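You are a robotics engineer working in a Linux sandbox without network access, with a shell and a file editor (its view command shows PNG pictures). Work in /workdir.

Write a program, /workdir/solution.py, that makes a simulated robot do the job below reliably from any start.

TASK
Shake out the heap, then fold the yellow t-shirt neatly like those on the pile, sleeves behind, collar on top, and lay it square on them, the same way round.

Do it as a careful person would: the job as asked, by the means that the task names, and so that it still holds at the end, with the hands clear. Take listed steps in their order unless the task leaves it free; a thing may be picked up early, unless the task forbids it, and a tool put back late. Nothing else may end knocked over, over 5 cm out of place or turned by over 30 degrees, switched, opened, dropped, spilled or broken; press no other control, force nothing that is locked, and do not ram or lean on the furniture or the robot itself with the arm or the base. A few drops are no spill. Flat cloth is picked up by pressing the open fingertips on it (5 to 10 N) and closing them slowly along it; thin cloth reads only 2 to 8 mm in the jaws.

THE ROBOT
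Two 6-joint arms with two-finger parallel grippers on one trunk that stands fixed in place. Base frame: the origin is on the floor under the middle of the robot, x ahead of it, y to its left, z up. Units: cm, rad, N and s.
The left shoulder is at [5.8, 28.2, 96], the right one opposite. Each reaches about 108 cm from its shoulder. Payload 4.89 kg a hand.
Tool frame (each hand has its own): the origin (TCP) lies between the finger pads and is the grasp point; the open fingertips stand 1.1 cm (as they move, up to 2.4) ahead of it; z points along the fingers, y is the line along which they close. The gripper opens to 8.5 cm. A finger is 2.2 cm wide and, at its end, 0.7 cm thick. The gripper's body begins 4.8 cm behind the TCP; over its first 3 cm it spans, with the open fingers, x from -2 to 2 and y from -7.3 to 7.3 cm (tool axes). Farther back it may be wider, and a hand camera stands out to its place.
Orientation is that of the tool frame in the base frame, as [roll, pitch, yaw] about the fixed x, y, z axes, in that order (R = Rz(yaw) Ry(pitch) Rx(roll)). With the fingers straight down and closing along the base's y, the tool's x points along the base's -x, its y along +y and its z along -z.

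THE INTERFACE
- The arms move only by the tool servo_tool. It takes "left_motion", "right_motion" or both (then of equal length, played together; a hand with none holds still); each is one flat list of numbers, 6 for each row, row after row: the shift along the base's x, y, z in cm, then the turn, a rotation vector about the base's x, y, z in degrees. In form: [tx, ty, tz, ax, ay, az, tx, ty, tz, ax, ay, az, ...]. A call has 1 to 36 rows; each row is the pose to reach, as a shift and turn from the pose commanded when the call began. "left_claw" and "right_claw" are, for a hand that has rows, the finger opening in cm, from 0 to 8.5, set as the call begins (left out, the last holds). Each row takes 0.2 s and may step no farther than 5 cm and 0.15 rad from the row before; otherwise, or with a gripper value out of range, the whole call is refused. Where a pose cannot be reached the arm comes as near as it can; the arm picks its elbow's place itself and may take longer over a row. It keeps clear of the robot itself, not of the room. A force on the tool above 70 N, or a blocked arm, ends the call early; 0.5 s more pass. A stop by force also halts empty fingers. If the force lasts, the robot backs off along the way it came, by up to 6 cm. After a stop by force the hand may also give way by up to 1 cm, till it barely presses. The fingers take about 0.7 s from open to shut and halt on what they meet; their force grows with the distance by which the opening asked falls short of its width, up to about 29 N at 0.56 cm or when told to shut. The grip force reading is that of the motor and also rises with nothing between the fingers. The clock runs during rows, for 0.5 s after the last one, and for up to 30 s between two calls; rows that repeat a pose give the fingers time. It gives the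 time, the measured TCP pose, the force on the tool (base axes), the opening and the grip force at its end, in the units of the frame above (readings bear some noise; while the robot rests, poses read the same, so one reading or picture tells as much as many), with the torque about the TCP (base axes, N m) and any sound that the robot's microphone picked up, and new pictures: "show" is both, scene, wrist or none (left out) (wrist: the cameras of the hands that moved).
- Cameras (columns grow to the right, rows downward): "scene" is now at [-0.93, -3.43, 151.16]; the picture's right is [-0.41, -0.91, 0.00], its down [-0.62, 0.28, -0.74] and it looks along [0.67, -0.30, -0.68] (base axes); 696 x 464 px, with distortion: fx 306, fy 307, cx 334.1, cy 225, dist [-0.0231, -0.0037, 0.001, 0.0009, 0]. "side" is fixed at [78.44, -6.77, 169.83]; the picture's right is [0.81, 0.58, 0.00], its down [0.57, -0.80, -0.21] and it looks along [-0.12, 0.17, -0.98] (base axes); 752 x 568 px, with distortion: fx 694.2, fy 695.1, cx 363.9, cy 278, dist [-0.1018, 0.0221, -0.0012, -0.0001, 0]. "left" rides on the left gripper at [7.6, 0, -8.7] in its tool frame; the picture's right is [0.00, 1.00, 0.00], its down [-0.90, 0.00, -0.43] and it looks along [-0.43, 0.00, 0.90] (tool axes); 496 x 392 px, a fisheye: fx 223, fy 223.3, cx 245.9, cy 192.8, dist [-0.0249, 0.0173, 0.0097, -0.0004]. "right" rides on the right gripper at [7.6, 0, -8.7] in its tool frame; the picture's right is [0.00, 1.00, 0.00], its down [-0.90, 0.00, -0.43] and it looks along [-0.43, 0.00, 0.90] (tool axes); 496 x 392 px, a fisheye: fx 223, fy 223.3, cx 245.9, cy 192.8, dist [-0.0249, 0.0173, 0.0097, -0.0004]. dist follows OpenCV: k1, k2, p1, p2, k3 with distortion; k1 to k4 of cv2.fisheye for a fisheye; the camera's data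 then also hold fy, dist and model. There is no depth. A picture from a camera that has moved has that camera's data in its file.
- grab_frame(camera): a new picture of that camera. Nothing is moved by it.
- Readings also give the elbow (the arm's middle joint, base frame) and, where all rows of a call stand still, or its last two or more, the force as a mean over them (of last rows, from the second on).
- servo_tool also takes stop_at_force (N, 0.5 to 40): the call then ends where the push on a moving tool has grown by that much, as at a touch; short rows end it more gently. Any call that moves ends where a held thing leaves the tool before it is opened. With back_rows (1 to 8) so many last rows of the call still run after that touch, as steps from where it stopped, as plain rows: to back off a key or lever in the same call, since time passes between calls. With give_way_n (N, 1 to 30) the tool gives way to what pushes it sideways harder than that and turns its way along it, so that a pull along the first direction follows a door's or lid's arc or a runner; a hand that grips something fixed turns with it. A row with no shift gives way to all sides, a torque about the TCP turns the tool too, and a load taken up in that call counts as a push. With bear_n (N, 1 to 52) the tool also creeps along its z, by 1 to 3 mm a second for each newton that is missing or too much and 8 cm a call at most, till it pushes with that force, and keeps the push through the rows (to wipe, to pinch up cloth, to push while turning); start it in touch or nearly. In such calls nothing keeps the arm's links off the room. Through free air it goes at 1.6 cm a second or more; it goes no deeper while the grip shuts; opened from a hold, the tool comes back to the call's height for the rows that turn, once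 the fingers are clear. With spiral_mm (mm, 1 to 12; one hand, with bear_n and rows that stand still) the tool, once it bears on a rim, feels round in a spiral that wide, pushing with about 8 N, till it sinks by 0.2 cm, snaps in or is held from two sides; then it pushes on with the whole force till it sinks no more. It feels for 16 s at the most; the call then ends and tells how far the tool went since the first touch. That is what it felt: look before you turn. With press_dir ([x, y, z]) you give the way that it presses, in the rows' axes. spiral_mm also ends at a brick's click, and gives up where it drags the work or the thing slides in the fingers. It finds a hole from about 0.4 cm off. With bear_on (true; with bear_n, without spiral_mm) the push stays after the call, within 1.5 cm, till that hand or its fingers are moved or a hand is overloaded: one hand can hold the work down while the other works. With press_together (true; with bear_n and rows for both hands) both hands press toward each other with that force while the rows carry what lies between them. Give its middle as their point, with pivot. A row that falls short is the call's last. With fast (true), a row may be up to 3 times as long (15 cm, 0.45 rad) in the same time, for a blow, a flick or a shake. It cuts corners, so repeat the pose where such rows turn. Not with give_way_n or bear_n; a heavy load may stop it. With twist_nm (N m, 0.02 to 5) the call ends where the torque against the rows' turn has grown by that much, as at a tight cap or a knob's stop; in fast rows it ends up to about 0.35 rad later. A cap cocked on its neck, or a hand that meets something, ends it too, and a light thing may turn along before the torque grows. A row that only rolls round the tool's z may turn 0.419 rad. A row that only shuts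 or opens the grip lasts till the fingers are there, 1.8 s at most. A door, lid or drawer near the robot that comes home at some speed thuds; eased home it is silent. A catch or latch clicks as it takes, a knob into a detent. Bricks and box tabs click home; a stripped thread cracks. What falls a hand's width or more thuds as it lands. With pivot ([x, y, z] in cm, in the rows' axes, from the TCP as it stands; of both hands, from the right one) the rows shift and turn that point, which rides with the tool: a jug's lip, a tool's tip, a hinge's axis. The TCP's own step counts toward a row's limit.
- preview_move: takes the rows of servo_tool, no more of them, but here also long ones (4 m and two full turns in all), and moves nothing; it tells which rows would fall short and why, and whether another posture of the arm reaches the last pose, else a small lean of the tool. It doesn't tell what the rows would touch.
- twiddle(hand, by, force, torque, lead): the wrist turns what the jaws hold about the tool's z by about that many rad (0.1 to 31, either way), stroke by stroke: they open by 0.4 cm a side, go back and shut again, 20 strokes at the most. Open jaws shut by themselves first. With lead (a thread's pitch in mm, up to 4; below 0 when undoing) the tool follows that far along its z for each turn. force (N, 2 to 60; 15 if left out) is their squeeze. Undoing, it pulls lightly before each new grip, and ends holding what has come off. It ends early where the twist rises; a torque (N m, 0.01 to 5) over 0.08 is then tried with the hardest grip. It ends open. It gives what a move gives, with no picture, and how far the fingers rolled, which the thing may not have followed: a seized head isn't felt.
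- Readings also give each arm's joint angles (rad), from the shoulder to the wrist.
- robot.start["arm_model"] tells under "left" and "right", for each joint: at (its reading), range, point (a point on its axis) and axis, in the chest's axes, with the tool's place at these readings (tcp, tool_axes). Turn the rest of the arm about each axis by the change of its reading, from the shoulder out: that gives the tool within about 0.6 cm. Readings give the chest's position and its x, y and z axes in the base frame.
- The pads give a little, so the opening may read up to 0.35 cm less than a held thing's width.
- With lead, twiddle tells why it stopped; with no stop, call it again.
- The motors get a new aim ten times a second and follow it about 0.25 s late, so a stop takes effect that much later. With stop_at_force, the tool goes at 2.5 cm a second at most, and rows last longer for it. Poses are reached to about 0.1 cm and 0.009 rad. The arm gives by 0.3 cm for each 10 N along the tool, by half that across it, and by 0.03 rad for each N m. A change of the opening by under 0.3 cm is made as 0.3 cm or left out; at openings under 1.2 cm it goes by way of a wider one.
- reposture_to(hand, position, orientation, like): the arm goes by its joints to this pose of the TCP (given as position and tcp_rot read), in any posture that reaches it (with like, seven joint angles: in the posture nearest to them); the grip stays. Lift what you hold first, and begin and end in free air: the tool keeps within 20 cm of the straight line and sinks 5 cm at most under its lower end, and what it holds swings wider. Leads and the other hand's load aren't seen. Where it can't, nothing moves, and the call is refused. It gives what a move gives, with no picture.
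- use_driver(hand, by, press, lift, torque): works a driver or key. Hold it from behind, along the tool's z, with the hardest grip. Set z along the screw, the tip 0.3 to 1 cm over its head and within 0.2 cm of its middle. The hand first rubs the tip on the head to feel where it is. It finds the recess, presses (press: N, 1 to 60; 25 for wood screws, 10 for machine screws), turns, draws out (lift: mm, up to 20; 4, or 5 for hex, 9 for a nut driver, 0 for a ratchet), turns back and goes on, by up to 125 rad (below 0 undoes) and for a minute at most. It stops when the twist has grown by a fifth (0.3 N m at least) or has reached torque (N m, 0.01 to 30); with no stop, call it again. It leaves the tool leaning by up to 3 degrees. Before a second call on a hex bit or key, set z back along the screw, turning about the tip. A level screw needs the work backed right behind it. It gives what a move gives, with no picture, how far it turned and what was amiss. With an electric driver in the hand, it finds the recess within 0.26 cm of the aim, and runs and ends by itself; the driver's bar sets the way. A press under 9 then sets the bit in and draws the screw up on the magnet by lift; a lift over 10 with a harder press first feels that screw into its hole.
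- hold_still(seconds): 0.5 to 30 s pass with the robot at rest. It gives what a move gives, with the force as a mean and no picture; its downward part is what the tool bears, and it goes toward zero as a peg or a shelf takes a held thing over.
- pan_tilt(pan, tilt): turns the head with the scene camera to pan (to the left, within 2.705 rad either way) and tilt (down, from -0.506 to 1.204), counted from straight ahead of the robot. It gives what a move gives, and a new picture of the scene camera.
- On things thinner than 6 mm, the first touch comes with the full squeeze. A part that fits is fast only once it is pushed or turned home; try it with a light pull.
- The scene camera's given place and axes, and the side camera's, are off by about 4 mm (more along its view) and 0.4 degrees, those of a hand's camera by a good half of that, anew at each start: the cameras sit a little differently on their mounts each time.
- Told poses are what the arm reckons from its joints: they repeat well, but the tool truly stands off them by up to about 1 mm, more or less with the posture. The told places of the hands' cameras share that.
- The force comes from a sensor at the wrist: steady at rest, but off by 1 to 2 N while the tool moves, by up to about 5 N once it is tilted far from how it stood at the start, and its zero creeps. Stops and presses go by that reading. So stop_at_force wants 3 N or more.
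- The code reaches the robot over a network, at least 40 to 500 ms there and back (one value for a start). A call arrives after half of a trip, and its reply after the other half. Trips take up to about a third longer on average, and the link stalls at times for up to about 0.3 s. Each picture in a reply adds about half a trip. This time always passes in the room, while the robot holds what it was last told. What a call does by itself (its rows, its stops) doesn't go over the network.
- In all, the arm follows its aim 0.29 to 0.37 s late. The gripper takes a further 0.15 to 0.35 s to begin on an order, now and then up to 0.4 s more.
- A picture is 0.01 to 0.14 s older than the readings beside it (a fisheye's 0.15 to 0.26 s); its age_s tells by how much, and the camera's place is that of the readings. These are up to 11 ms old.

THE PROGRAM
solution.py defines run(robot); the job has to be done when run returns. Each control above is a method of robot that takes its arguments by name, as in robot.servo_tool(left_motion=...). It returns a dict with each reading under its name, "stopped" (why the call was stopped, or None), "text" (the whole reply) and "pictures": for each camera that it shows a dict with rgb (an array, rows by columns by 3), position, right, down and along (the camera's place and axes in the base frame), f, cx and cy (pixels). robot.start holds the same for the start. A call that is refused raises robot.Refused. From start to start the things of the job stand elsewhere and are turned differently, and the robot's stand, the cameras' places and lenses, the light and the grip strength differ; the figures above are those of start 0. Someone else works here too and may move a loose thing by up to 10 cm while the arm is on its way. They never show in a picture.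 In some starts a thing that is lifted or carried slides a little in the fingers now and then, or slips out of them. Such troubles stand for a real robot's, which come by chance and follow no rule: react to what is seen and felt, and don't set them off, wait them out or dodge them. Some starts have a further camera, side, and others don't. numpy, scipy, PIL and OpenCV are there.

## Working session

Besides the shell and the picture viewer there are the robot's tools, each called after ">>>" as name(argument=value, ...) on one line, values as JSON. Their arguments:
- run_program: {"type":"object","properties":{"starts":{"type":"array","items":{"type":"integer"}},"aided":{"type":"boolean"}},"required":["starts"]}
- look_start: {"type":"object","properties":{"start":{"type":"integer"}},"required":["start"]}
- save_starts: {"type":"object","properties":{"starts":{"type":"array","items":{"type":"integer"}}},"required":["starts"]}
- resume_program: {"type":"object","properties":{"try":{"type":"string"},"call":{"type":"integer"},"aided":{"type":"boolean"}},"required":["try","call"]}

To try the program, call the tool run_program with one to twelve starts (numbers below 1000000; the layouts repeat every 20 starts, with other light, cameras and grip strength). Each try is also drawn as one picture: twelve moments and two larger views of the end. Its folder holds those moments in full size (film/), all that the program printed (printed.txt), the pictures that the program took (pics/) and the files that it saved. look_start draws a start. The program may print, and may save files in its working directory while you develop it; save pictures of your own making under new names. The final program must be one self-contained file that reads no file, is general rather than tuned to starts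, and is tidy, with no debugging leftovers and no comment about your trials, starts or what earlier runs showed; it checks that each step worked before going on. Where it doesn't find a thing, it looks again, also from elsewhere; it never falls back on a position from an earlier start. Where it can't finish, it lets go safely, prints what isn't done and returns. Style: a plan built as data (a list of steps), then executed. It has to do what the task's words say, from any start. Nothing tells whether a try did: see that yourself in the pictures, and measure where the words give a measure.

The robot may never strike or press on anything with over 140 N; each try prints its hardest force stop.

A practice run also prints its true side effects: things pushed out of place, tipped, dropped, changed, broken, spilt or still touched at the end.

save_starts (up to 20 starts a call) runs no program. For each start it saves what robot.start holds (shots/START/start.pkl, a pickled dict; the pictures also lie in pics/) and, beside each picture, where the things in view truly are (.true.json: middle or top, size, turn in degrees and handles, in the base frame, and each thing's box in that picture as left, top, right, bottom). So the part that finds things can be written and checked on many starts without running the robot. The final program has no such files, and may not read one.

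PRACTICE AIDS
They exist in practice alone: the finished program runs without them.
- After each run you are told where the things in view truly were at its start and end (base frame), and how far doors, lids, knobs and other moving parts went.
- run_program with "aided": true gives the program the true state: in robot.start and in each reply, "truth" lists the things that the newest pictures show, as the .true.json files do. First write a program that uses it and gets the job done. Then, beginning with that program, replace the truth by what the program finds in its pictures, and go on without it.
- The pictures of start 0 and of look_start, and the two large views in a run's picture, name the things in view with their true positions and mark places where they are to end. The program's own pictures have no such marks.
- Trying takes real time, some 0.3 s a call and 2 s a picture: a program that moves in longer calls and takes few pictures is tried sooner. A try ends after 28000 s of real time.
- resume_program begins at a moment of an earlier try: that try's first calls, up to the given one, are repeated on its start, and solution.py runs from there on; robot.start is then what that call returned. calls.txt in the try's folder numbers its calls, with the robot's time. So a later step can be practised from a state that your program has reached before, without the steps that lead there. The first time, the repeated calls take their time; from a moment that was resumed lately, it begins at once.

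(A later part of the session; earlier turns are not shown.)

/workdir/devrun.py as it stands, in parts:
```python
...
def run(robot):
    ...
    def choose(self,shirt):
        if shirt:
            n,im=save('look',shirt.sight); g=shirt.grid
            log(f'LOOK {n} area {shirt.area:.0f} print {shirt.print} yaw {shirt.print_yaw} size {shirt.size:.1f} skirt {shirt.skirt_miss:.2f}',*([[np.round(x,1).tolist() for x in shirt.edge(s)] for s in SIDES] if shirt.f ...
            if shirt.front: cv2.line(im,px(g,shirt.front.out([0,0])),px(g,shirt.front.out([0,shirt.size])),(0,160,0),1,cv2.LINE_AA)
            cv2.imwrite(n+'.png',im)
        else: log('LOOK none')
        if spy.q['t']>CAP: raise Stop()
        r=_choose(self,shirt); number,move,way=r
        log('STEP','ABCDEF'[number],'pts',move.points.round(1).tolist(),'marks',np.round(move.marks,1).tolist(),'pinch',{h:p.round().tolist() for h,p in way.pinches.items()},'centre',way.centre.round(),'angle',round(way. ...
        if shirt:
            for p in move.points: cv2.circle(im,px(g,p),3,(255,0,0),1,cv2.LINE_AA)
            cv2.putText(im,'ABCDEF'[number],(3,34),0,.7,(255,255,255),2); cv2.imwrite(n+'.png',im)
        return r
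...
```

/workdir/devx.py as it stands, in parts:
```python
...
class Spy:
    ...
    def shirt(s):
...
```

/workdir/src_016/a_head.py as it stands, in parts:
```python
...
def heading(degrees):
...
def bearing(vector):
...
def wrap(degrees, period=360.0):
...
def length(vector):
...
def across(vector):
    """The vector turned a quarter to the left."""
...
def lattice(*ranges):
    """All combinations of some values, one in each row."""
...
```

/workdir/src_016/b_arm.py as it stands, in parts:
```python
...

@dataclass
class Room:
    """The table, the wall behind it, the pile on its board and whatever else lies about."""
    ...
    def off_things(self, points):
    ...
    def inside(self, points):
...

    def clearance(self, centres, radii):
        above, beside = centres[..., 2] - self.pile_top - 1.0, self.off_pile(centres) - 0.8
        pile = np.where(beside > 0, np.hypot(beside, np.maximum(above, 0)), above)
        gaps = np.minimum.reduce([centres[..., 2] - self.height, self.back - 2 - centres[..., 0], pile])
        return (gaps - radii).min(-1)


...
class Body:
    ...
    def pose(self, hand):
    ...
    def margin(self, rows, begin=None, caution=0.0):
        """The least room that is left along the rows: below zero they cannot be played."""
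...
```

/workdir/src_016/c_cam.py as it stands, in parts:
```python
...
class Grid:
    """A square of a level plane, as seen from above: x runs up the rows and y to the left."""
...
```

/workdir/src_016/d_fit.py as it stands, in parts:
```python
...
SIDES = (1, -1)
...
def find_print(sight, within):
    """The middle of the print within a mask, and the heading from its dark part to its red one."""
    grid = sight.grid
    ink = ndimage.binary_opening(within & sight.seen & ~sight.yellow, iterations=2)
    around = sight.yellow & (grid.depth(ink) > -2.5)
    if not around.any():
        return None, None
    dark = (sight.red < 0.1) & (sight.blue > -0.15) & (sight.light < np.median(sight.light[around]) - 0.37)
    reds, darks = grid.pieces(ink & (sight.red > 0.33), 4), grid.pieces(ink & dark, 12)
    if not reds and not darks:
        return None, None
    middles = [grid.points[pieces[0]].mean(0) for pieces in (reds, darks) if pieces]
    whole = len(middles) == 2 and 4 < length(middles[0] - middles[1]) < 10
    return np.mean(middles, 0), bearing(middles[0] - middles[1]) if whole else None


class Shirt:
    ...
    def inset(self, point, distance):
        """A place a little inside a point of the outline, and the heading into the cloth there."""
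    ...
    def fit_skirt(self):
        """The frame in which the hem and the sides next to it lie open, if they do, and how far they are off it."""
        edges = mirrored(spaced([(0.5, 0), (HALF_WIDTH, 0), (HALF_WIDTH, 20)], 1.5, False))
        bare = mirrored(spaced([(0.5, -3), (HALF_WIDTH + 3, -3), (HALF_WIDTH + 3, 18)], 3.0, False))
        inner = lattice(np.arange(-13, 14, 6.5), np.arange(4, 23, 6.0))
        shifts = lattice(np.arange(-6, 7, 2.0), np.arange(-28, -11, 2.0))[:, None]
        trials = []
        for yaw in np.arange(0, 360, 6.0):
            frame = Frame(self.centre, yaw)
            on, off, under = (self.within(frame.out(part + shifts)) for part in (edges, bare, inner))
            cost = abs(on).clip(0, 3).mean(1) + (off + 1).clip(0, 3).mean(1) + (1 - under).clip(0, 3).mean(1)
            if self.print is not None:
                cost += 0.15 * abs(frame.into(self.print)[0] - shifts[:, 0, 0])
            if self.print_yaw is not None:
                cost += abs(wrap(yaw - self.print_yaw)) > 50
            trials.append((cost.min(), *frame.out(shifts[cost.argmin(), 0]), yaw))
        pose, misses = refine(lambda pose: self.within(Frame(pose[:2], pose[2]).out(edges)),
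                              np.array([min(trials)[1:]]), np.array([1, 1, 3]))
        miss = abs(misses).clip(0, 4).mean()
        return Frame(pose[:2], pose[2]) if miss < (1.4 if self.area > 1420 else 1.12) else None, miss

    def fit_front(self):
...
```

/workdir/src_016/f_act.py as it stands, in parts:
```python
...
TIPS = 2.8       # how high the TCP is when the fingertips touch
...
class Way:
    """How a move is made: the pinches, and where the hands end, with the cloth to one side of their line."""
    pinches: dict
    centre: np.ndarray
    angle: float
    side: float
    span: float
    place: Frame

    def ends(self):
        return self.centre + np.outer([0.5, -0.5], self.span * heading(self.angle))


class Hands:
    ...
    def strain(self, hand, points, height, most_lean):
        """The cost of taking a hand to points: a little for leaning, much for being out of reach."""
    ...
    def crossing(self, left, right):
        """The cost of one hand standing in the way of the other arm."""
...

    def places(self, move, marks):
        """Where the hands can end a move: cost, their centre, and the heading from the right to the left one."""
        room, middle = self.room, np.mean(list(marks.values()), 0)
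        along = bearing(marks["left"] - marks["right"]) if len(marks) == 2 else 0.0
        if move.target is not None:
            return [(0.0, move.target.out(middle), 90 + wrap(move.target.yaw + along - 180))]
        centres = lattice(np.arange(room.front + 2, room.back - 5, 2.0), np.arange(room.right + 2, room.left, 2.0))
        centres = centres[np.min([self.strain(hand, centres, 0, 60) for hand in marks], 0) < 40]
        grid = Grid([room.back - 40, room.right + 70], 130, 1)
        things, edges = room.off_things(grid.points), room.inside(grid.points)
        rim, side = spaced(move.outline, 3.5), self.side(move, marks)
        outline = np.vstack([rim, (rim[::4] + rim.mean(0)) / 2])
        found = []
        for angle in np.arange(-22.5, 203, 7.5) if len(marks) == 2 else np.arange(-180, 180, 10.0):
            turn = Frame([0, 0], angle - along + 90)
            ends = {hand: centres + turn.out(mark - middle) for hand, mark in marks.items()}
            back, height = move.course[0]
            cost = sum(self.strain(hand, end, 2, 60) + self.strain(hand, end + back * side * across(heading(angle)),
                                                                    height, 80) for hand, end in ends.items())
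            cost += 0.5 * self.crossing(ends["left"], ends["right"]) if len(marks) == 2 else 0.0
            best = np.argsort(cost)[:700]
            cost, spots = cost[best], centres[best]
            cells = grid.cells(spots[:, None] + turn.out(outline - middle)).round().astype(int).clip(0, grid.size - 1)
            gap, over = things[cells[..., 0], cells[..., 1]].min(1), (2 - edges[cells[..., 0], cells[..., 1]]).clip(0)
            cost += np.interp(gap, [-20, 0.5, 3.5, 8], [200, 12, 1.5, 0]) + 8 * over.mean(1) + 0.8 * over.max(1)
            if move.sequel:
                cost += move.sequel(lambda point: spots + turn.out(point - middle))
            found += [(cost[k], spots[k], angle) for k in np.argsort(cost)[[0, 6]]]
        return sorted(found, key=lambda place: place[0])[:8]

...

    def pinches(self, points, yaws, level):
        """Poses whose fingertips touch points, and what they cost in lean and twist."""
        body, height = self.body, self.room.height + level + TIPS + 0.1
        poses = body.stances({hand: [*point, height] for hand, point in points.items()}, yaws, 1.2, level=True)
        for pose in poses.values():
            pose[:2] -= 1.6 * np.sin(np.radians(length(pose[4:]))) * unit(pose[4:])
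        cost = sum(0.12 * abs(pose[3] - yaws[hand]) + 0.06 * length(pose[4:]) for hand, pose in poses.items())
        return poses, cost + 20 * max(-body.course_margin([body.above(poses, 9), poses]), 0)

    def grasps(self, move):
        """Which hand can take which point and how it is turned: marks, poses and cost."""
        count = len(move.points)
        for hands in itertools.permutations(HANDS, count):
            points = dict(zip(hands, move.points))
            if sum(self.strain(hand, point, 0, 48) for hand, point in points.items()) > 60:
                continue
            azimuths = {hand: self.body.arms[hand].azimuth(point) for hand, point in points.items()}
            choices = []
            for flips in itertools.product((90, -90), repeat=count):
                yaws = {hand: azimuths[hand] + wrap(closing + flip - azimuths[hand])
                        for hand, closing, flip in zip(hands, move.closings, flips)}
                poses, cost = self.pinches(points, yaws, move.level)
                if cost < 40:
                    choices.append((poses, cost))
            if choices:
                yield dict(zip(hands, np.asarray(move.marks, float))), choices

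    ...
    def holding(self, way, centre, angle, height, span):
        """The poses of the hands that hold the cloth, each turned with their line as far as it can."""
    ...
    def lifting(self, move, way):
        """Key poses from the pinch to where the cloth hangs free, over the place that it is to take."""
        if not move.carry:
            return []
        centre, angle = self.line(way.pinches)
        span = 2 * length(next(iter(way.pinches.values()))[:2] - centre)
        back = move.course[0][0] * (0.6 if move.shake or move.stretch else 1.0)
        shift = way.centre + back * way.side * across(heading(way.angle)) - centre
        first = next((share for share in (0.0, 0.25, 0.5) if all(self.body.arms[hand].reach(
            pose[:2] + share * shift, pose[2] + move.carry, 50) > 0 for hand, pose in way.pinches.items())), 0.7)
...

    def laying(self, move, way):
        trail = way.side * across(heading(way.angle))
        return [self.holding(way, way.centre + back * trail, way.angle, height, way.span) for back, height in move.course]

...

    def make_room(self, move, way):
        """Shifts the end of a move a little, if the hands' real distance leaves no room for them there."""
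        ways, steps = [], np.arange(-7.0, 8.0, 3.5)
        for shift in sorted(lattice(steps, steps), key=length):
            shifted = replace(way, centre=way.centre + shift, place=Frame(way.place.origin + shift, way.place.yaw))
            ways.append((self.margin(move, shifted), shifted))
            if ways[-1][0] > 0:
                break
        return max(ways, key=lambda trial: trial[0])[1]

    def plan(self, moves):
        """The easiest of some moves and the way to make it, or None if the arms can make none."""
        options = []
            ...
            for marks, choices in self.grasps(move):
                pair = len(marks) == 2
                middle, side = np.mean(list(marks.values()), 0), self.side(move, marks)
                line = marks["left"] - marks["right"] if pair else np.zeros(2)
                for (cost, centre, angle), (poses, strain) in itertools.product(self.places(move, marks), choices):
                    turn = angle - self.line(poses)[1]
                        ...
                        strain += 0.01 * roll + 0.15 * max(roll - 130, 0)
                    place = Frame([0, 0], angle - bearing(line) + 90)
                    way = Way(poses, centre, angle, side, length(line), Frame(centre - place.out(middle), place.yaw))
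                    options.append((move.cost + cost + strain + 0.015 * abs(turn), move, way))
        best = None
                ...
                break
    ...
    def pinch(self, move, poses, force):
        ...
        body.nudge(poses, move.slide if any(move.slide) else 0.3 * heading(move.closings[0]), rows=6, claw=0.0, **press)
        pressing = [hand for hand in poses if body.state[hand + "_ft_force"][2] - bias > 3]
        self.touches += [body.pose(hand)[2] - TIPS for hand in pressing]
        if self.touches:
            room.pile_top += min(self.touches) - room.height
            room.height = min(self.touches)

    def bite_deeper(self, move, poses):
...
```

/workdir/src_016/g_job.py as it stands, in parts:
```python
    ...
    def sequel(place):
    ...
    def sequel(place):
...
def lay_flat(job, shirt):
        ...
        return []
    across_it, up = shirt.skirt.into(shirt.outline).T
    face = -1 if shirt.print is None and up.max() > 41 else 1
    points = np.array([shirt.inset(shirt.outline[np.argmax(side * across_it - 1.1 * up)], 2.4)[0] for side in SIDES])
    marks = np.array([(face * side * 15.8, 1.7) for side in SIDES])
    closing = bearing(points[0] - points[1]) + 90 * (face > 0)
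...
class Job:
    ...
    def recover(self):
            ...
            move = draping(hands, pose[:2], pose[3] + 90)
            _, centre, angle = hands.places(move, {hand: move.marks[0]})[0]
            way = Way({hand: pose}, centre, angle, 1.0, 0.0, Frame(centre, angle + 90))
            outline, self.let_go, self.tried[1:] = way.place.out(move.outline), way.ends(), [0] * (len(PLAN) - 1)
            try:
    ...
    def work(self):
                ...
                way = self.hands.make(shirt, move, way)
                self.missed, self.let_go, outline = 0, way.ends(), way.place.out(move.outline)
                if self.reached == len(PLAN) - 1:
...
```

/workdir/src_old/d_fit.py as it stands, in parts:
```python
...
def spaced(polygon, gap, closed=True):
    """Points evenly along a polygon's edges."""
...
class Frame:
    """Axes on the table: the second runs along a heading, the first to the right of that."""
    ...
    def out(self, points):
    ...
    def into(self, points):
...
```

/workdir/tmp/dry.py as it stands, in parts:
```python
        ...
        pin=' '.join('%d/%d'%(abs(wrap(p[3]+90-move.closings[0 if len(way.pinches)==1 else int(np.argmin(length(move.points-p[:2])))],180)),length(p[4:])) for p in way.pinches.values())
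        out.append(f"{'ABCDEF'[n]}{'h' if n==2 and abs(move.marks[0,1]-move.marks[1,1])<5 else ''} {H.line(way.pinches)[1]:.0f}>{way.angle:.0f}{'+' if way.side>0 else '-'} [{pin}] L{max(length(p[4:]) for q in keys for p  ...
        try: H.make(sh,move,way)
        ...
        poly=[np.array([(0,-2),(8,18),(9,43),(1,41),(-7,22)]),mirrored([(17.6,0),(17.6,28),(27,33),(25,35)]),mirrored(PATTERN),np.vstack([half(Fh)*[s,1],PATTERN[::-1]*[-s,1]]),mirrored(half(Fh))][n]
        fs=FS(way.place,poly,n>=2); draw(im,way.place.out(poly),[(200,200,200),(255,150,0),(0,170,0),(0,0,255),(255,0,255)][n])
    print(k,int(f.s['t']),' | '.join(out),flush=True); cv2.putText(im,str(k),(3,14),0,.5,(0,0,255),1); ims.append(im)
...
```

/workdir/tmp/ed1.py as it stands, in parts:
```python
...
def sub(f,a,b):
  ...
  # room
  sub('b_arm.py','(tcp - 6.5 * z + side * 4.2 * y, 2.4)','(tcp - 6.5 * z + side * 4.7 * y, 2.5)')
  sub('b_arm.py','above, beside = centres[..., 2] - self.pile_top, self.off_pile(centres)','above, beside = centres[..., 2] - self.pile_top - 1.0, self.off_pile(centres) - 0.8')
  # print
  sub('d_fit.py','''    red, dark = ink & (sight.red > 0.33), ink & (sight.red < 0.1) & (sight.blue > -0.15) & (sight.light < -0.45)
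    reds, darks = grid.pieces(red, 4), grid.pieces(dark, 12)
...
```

View /workdir/tmp/o.png

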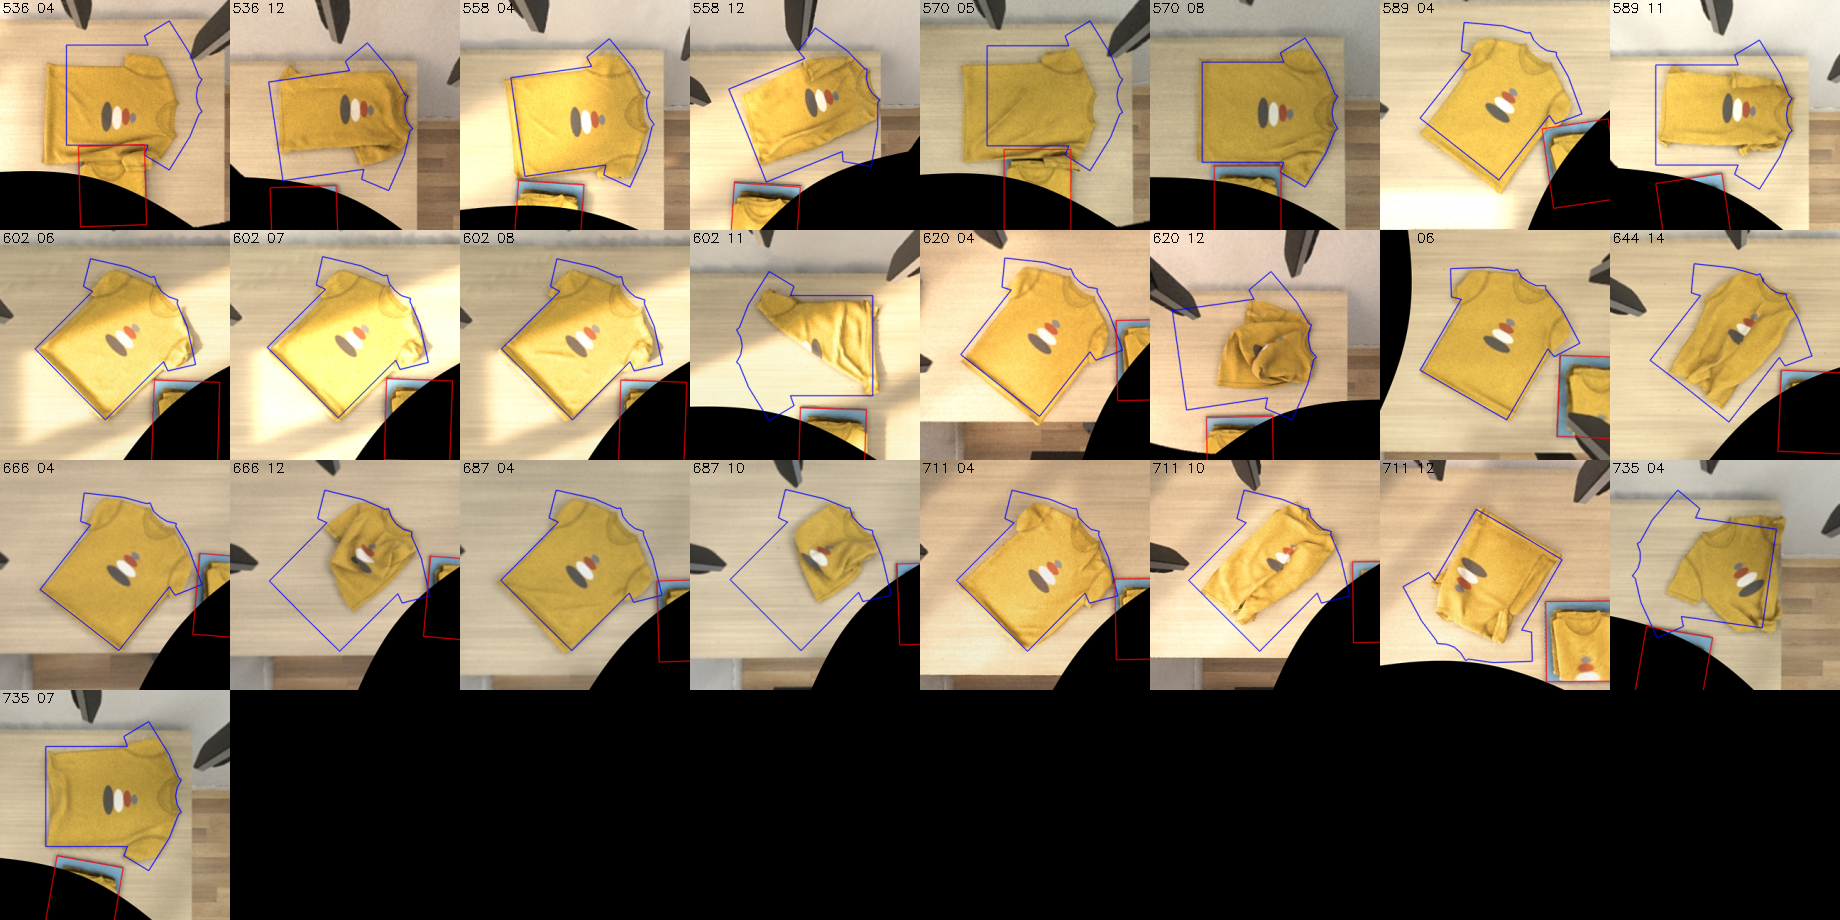

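```bash
cd /workdir/tmp; cat > ed2.py <<'EOF'
from ed1 import sub
sub('d_fit.py','dark = (sight.red < 0.1) & (sight.blue > -0.15) & (sight.light < np.median(sight.light[around]) - 0.37)','dark = (sight.red < 0.2) & (sight.blue > -0.17) & (sight.light < np.median(sight.light[around]) - 0.35)')
sub('d_fit.py','''        return Frame(pose[:2], pose[2]) if miss < (1.4 if self.area > 1420 else 1.12) else None, miss
''','''        frame = Frame(pose[:2], pose[2])
        corners = frame.into(self.hem_corners(frame))
        square = corners[0, 0] - corners[1, 0] < 36.5 and abs(corners[:, 1] - 1).max() < 3.0
        return frame if square and miss < (1.4 if self.area > 1420 else 1.12) else None, miss

    def hem_corners(self, frame):
        aside, up = frame.into(self.outline).T
        return self.outline[[np.argmax(side * aside - 1.1 * up) for side in SIDES]]
''')
sub('g_job.py','''    across_it, up = shirt.skirt.into(shirt.outline).T
    face = -1 if shirt.print is None and up.max() > 41 else 1
    points = np.array([shirt.inset(shirt.outline[np.argmax(side * across_it - 1.1 * up)], 2.4)[0] for side in SIDES])
''','''    face = -1 if shirt.print is None and shirt.skirt.into(shirt.outline)[:, 1].max() > 41 else 1
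    points = np.array([shirt.inset(corner, 2.4)[0] for corner in shirt.hem_corners(shirt.skirt)])
''')
sub('b_arm.py','''    def clearance(self''','''    def onto_table(self, points):
        return np.clip(points, [self.front + 2.5, self.right + 1.5], [self.back - 1.5, self.left - 1.5])

    def clearance(self''')
sub('f_act.py','points = dict(zip(hands, move.points))','points = dict(zip(hands, self.room.onto_table(move.points)))')
sub('f_act.py','''        pressing = [hand for hand in poses if body.state[hand + "_ft_force"][2] - bias > 3]
        self.touches += [body.pose(hand)[2] - TIPS for hand in pressing]
        if self.touches:
            room.pile_top += min(self.touches) - room.height
            room.height = min(self.touches)
''','''        felt = [body.pose(hand)[2] - TIPS for hand in poses if body.state[hand + "_ft_force"][2] - bias > 3]
        self.touches += [height for height in felt if abs(height - room.height) < 1.5]
        if self.touches:
            height = np.percentile(self.touches, 30) - 0.1
            room.pile_top += height - room.height
            room.height = height
''')
# ways
sub('f_act.py','''    """How a move is made: the pinches, and where the hands end, with the cloth to one side of their line."""
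    pinches: dict
    centre: np.ndarray
    angle: float
    side: float
    span: float
    place: Frame

    def ends(self):
        return self.centre + np.outer([0.5, -0.5], self.span * heading(self.angle))
''','''    """How a move is made."""
    pinches: dict        # the hands' poses as they take the cloth
    marks: dict          # what they hold, in the model
    centre: np.ndarray   # where they end
    angle: float         # the heading from the right hand to the left one there
    span: float          # their distance

    def ends(self):
        return self.centre + np.outer([0.5, -0.5], self.span * heading(self.angle))

    def place(self):
        """Where the model comes to lie."""
        turn = Frame([0, 0], self.angle - bearing(line_of(self.marks)) + 90)
        return Frame(self.centre - turn.out(middle_of(self.marks)), turn.yaw)

    def trail(self, move):
        """The direction in which the cloth trails from the hands' line."""
        inward = np.mean(move.outline, 0) - middle_of(self.marks)
        return np.sign(across(line_of(self.marks)) @ inward) * across(heading(self.angle))
''')
sub('f_act.py','''@dataclass
class Move:''','''def middle_of(marks):
    return np.mean(list(marks.values()), 0)


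def line_of(marks):
    return marks["left"] - marks["right"] if len(marks) == 2 else 1e-6 * heading(0.0)


@dataclass
class Move:''')
s=open('/workdir/src/f_act.py').read()
a=s.index('    def places(self, move, marks):'); b=s.index('    def pinches(self, points')
s=s[:a]+'''    def places(self, move, marks, angles=None):
        """Where the hands can end a move: cost, their centre, and the heading from the right to the left one."""
        room, middle, along = self.room, middle_of(marks), bearing(line_of(marks))
        if move.target is not None:
            return [(0.0, move.target.out(middle), 90 + wrap(move.target.yaw + along - 180))]
        if angles is None:
            angles = np.arange(-22.5, 203, 7.5) if len(marks) == 2 else np.arange(-180, 180, 10.0)
        centres = lattice(np.arange(room.front + 2, room.back - 5, 2.0), np.arange(room.right + 2, room.left, 2.0))
        centres = centres[np.min([self.strain(hand, centres, 0, 60) for hand in marks], 0) < 40]
        grid = Grid([room.back - 40, room.right + 70], 130, 1)
        things, edges = room.off_things(grid.points), room.inside(grid.points)
        rim = spaced(move.outline, 3.5)
        outline = np.vstack([rim, (rim[::4] + rim.mean(0)) / 2])
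        found = []
        for angle in angles:
            way = Way({}, marks, np.zeros(2), angle, 0.0)
            place, (back, height) = way.place(), move.course[0]
            ends = {hand: centres + place.out(mark) for hand, mark in marks.items()}
            cost = sum(self.strain(hand, end, 2, 60) + self.strain(hand, end + back * way.trail(move), height, 80)
                       + 15 * (-room.inside(end)).clip(0) for hand, end in ends.items())
            cost += 0.5 * self.crossing(ends["left"], ends["right"]) if len(marks) == 2 else 0.0
            best = np.argsort(cost)[:700]
            cost, spots = cost[best], centres[best]
            cells = grid.cells(spots[:, None] + place.out(outline)).round().astype(int).clip(0, grid.size - 1)
            gap, over = things[cells[..., 0], cells[..., 1]].min(1), (2 - edges[cells[..., 0], cells[..., 1]]).clip(0)
            cost += np.interp(gap, [-20, 0.5, 3.5, 8], [200, 12, 1.5, 0])
            cost += np.interp(over.mean(1), [0, 0.8, 2, 20], [0, 8, 60, 2000]) + 0.8 * over.max(1)
            if move.sequel:
                cost += move.sequel(lambda point: spots + place.out(point))
            found += [(cost[k], spots[k], angle) for k in np.argsort(cost)[[0, 6]]]
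        return sorted(found, key=lambda place: place[0])[:8]

'''+s[b:]
a=s.index('    def make_room(self'); b=s.index('    def plan(self, moves)')
s=s[:a]+'''    def make_room(self, move, way):
        """Chooses the end of a move anew, if the hands' real distance leaves no room for them there."""
        if self.margin(move, way) > -0.6:
            return way
        middle, scale = middle_of(way.marks), way.span / length(line_of(way.marks))
        marks = {hand: middle + scale * (mark - middle) for hand, mark in way.marks.items()}
        ways = [(cost, replace(way, centre=centre, angle=angle))
                for cost, centre, angle in self.places(move, marks, way.angle + np.arange(-15, 16, 7.5))]
        return min(ways, key=lambda trial: trial[0] + 25 * max(-self.margin(move, trial[1]), 0))[1]

'''+s[b:]
open('/workdir/src/f_act.py','w').write(s)
sub('f_act.py','shift = way.centre + back * way.side * across(heading(way.angle)) - centre','shift = way.centre + back * way.trail(move) - centre')
sub('f_act.py','''        trail = way.side * across(heading(way.angle))
        return [self.holding(way, way.centre + back * trail, way.angle, height, way.span) for back, height in move.course]''','''        return [self.holding(way, way.centre + back * way.trail(move), way.angle, height, way.span)
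                for back, height in move.course]''')
sub('f_act.py','''                pair = len(marks) == 2
                middle, side = np.mean(list(marks.values()), 0), self.side(move, marks)
                line = marks["left"] - marks["right"] if pair else np.zeros(2)
''','')
sub('f_act.py','''                    place = Frame([0, 0], angle - bearing(line) + 90)
                    way = Way(poses, centre, angle, side, length(line), Frame(centre - place.out(middle), place.yaw))
''','''                    way = Way(poses, marks, centre, angle, length(line_of(marks)))
''')
sub('g_job.py','''            _, centre, angle = hands.places(move, {hand: move.marks[0]})[0]
            way = Way({hand: pose}, centre, angle, 1.0, 0.0, Frame(centre, angle + 90))
            outline, self.let_go, self.tried[1:] = way.place.out(move.outline)''','''            marks = {hand: move.marks[0]}
            way = Way({hand: pose}, marks, *hands.places(move, marks)[0][1:], 0.0)
            outline, self.let_go, self.tried[1:] = way.place().out(move.outline)''')
sub('g_job.py','way.ends(), way.place.out(move.outline)','way.ends(), way.place().out(move.outline)')
EOF
python3 ed2.py; sed -i "s/way.place,/way.place(),/; s/way.place.out/way.place().out/; s/{'+' if way.side>0 else '-'}//" dry.py; sed -i "s/'side',way.side,//" ../devrun.py; cd ..; time bash tmp/dryall.sh
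```

```text
0 187 A 15>10 [0/0] L30/0 m2.6 | B 90>75 [0/0 0/0] L24/0 m0.9 | Ch 75>60 [0/0 0/0] L48/30 m1.0 | D 149>90 [0/0 45/40] L48/0 m1.2 | E 89>89 [0/0 0/0] L0/0 m2.6 | F -0>91 [22/5 0/20] L24/12 m-0.3 
1 190 A 17>20 [0/0] L24/0 m1.4 | B 100>75 [0/0 0/0] L24/0 m1.0 | Ch 75>60 [0/0 0/0] L42/24 m0.9 | D 150>98 [0/0 30/40] L48/0 m1.0 | E 97>97 [0/0 0/0] L0/0 m2.3 | F 6>93 [22/5 0/20] L24/12 m0.1 
2 185 A 0>0 [0/0] L6/0 m1.0 | B 79>75 [0/0 0/0] L18/0 m0.9 | Ch 75>8 [0/0 0/0] L72/6 m1.1 | D 97>98 [0/0 0/5] L24/6 m0.9 | E 99>99 [0/0 0/0] L6/0 m1.9 | F 8>88 [0/0 0/25] L25/18 m0.1 
3 190 A 7>10 [0/0] L24/0 m1.1 | B 90>75 [0/0 0/0] L24/0 m0.7 | Ch 75>22 [0/0 0/0] L66/12 m0.8 | D 113>98 [0/0 0/0] L42/0 m0.8 | E 97>97 [0/0 0/0] L0/0 m2.4 | F 7>103 [0/5 0/20] L20/18 m0.1 
4 190 A 33>30 [0/0] L30/0 m2.3 | B 109>98 [0/0 0/0] L18/0 m0.9 | Ch 97>60 [0/0 0/0] L24/0 m1.0 | D 150>105 [0/0 0/5] L36/0 m0.8 | E 104>104 [0/0 0/0] L0/0 m2.6 | F 14>88 [0/5 0/20] L20/18 m0.1 
5 186 A 12>10 [0/0] L12/0 m1.0 | B 90>75 [0/0 0/0] L18/0 m0.9 | Ch 75>0 [0/0 0/0] L60/30 m0.4 | D 90>90 [0/0 0/10] L30/0 m0.8 | E 91>91 [0/0 0/0] L0/0 m0.9 | F 1>82 [0/0 0/35] L35/24 m-0.3 
6 189 A 13>10 [0/0] L30/0 m1.7 | B 90>75 [0/0 0/0] L24/6 m1.9 | Ch 75>52 [0/0 0/0] L36/6 m0.6 | D 143>90 [0/0 22/20] L42/0 m0.9 | E 89>89 [0/0 0/0] L0/0 m2.2 | F -0>85 [7/5 0/20] L24/18 m-0.1 
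7 188 A 6>10 [0/0] L24/0 m1.5 | B 90>90 [0/0 0/0] L18/0 m1.3 | Ch 90>45 [0/0 0/0] L30/6 m0.8 | D 136>105 [0/0 0/0] L48/0 m1.0 | E 104>104 [0/0 0/0] L0/0 m0.9 | F 15>92 [0/5 0/20] L20/18 m0.1 
8 184 A 11>10 [0/0] L18/0 m1.0 | B 90>68 [0/0 0/0] L24/0 m0.8 | Ch 67>0 [0/9 0/0] L72/30 m-0.1 | D 90>98 [0/0 0/5] L24/18 m0.9 | E 99>99 [0/0 0/0] L18/0 m1.0 | F 8>83 [7/5 0/19] L24/18 m0.3 
9 187 A -10>10 [0/0] L18/0 m1.2 | B 90>82 [0/0 0/0] L30/18 m1.0 | Ch 82>0 [0/5 0/0] L78/18 m-0.1 | D 90>90 [0/0 0/0] L24/0 m0.9 | E 91>91 [0/0 0/0] L0/0 m1.6 | F 1>99 [7/0 0/30] L30/18 m0.2 
10 185 A 3>0 [0/0] L24/0 m1.1 | B 79>90 [0/0 0/0] L36/36 m0.8 | Ch 90>45 [0/5 0/0] L60/36 m0.9 | D 134>90 [0/0 74/45] L60/0 m0.9 | E 89>89 [0/0 0/0] L0/0 m1.1 | F -0>90 [14/10 0/20] L30/18 m0.1 
11 190 A 22>20 [0/0] L30/0 m1.7 | B 100>98 [0/0 0/0] L18/0 m1.6 | Ch 97>38 [0/0 0/0] L54/0 m0.9 | D 128>98 [0/0 0/0] L36/0 m0.9 | E 97>97 [0/0 0/0] L0/0 m2.6 | F 7>91 [0/5 0/20] L20/18 m0.1 
12 190 A 0>0 [0/0] L36/0 m0.9 | B 79>75 [0/0 0/0] L18/0 m1.7 | Ch 75>45 [0/0 0/0] L30/6 m0.8 | D 136>98 [0/0 0/0] L48/0 m1.4 | E 97>97 [0/0 0/0] L0/0 m1.2 | F 7>92 [0/5 0/20] L24/18 m0.1 
13 185 A -7>-10 [0/0] L18/0 m1.0 | B 69>82 [0/0 0/0] L42/42 m0.6 | Ch 82>52 [0/5 22/0] L42/24 m0.0 | D 144>82 [0/0 29/30] L54/0 m-0.7 | E 81>81 [0/0 0/15] L15/12 m1.2 | F -5>76 [0/0 45/45] L60/54 m0.4 
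14 186 A 29>10 [0/0] L12/0 m1.0 | B 90>82 [0/0 0/0] L24/12 m1.1 | Ch 82>0 [0/0 0/0] L72/18 m0.1 | D 90>90 [0/0 0/0] L24/6 m0.8 | E 91>91 [0/0 0/0] L6/0 m2.4 | F 1>87 [30/0 0/30] L30/12 m-0.5 
15 184 A 3>10 [0/0] L12/0 m1.1 | B 90>90 [0/0 0/0] L30/30 m0.3 | Ch 90>-8 [0/0 0/0] L60/18 m0.6 | D 82>90 [0/0 0/0] L12/0 m1.3 | E 91>91 [0/0 0/0] L6/0 m2.0 | F 1>80 [7/0 0/30] L30/18 m0.1 
16 187 A 34>10 [0/0] L18/0 m1.7 | B 90>90 [0/0 0/0] L36/36 m0.9 | Ch 90>0 [0/5 0/0] L72/36 m-0.6 | D 91>90 [0/0 0/0] L42/0 m1.1 | E 89>89 [0/0 0/0] L0/0 m2.4 | F 0>92 [14/14 0/10] L24/18 m0.0 
17 185 A -10>0 [0/0] L12/0 m2.2 | B 79>75 [0/0 0/0] L18/0 m1.4 | Ch 75>8 [0/0 0/0] L72/0 m0.8 | D 97>98 [0/0 0/0] L24/0 m1.0 | E 99>99 [0/0 0/0] L6/0 m2.6 | F 8>89 [0/0 0/25] L25/18 m0.2 
18 182 A -0>10 [0/0] L24/0 m1.3 | B 90>90 [0/0 0/0] L36/36 m0.7 | Ch 90>0 [0/0 0/0] L72/54 m-0.2 | D 91>90 [0/0 0/0] L48/0 m1.0 | E 89>89 [0/0 0/0] L0/0 m1.2 | F -0>87 [0/14 0/20] L36/24 m-0.0 
19 191 A 26>30 [0/0] L18/0 m1.4 | B 109>82 [0/0 0/0] L24/0 m1.6 | Ch 82>45 [0/0 0/0] L30/6 m1.0 | D 135>82 [0/0 15/15] L30/0 m1.0 | E 81>81 [0/0 0/0] L0/0 m2.6 | F -8>75 [7/9 0/15] L24/18 m0.3 
real	0m54.181s
user	1m37.863s
sys	0m4.720s
```

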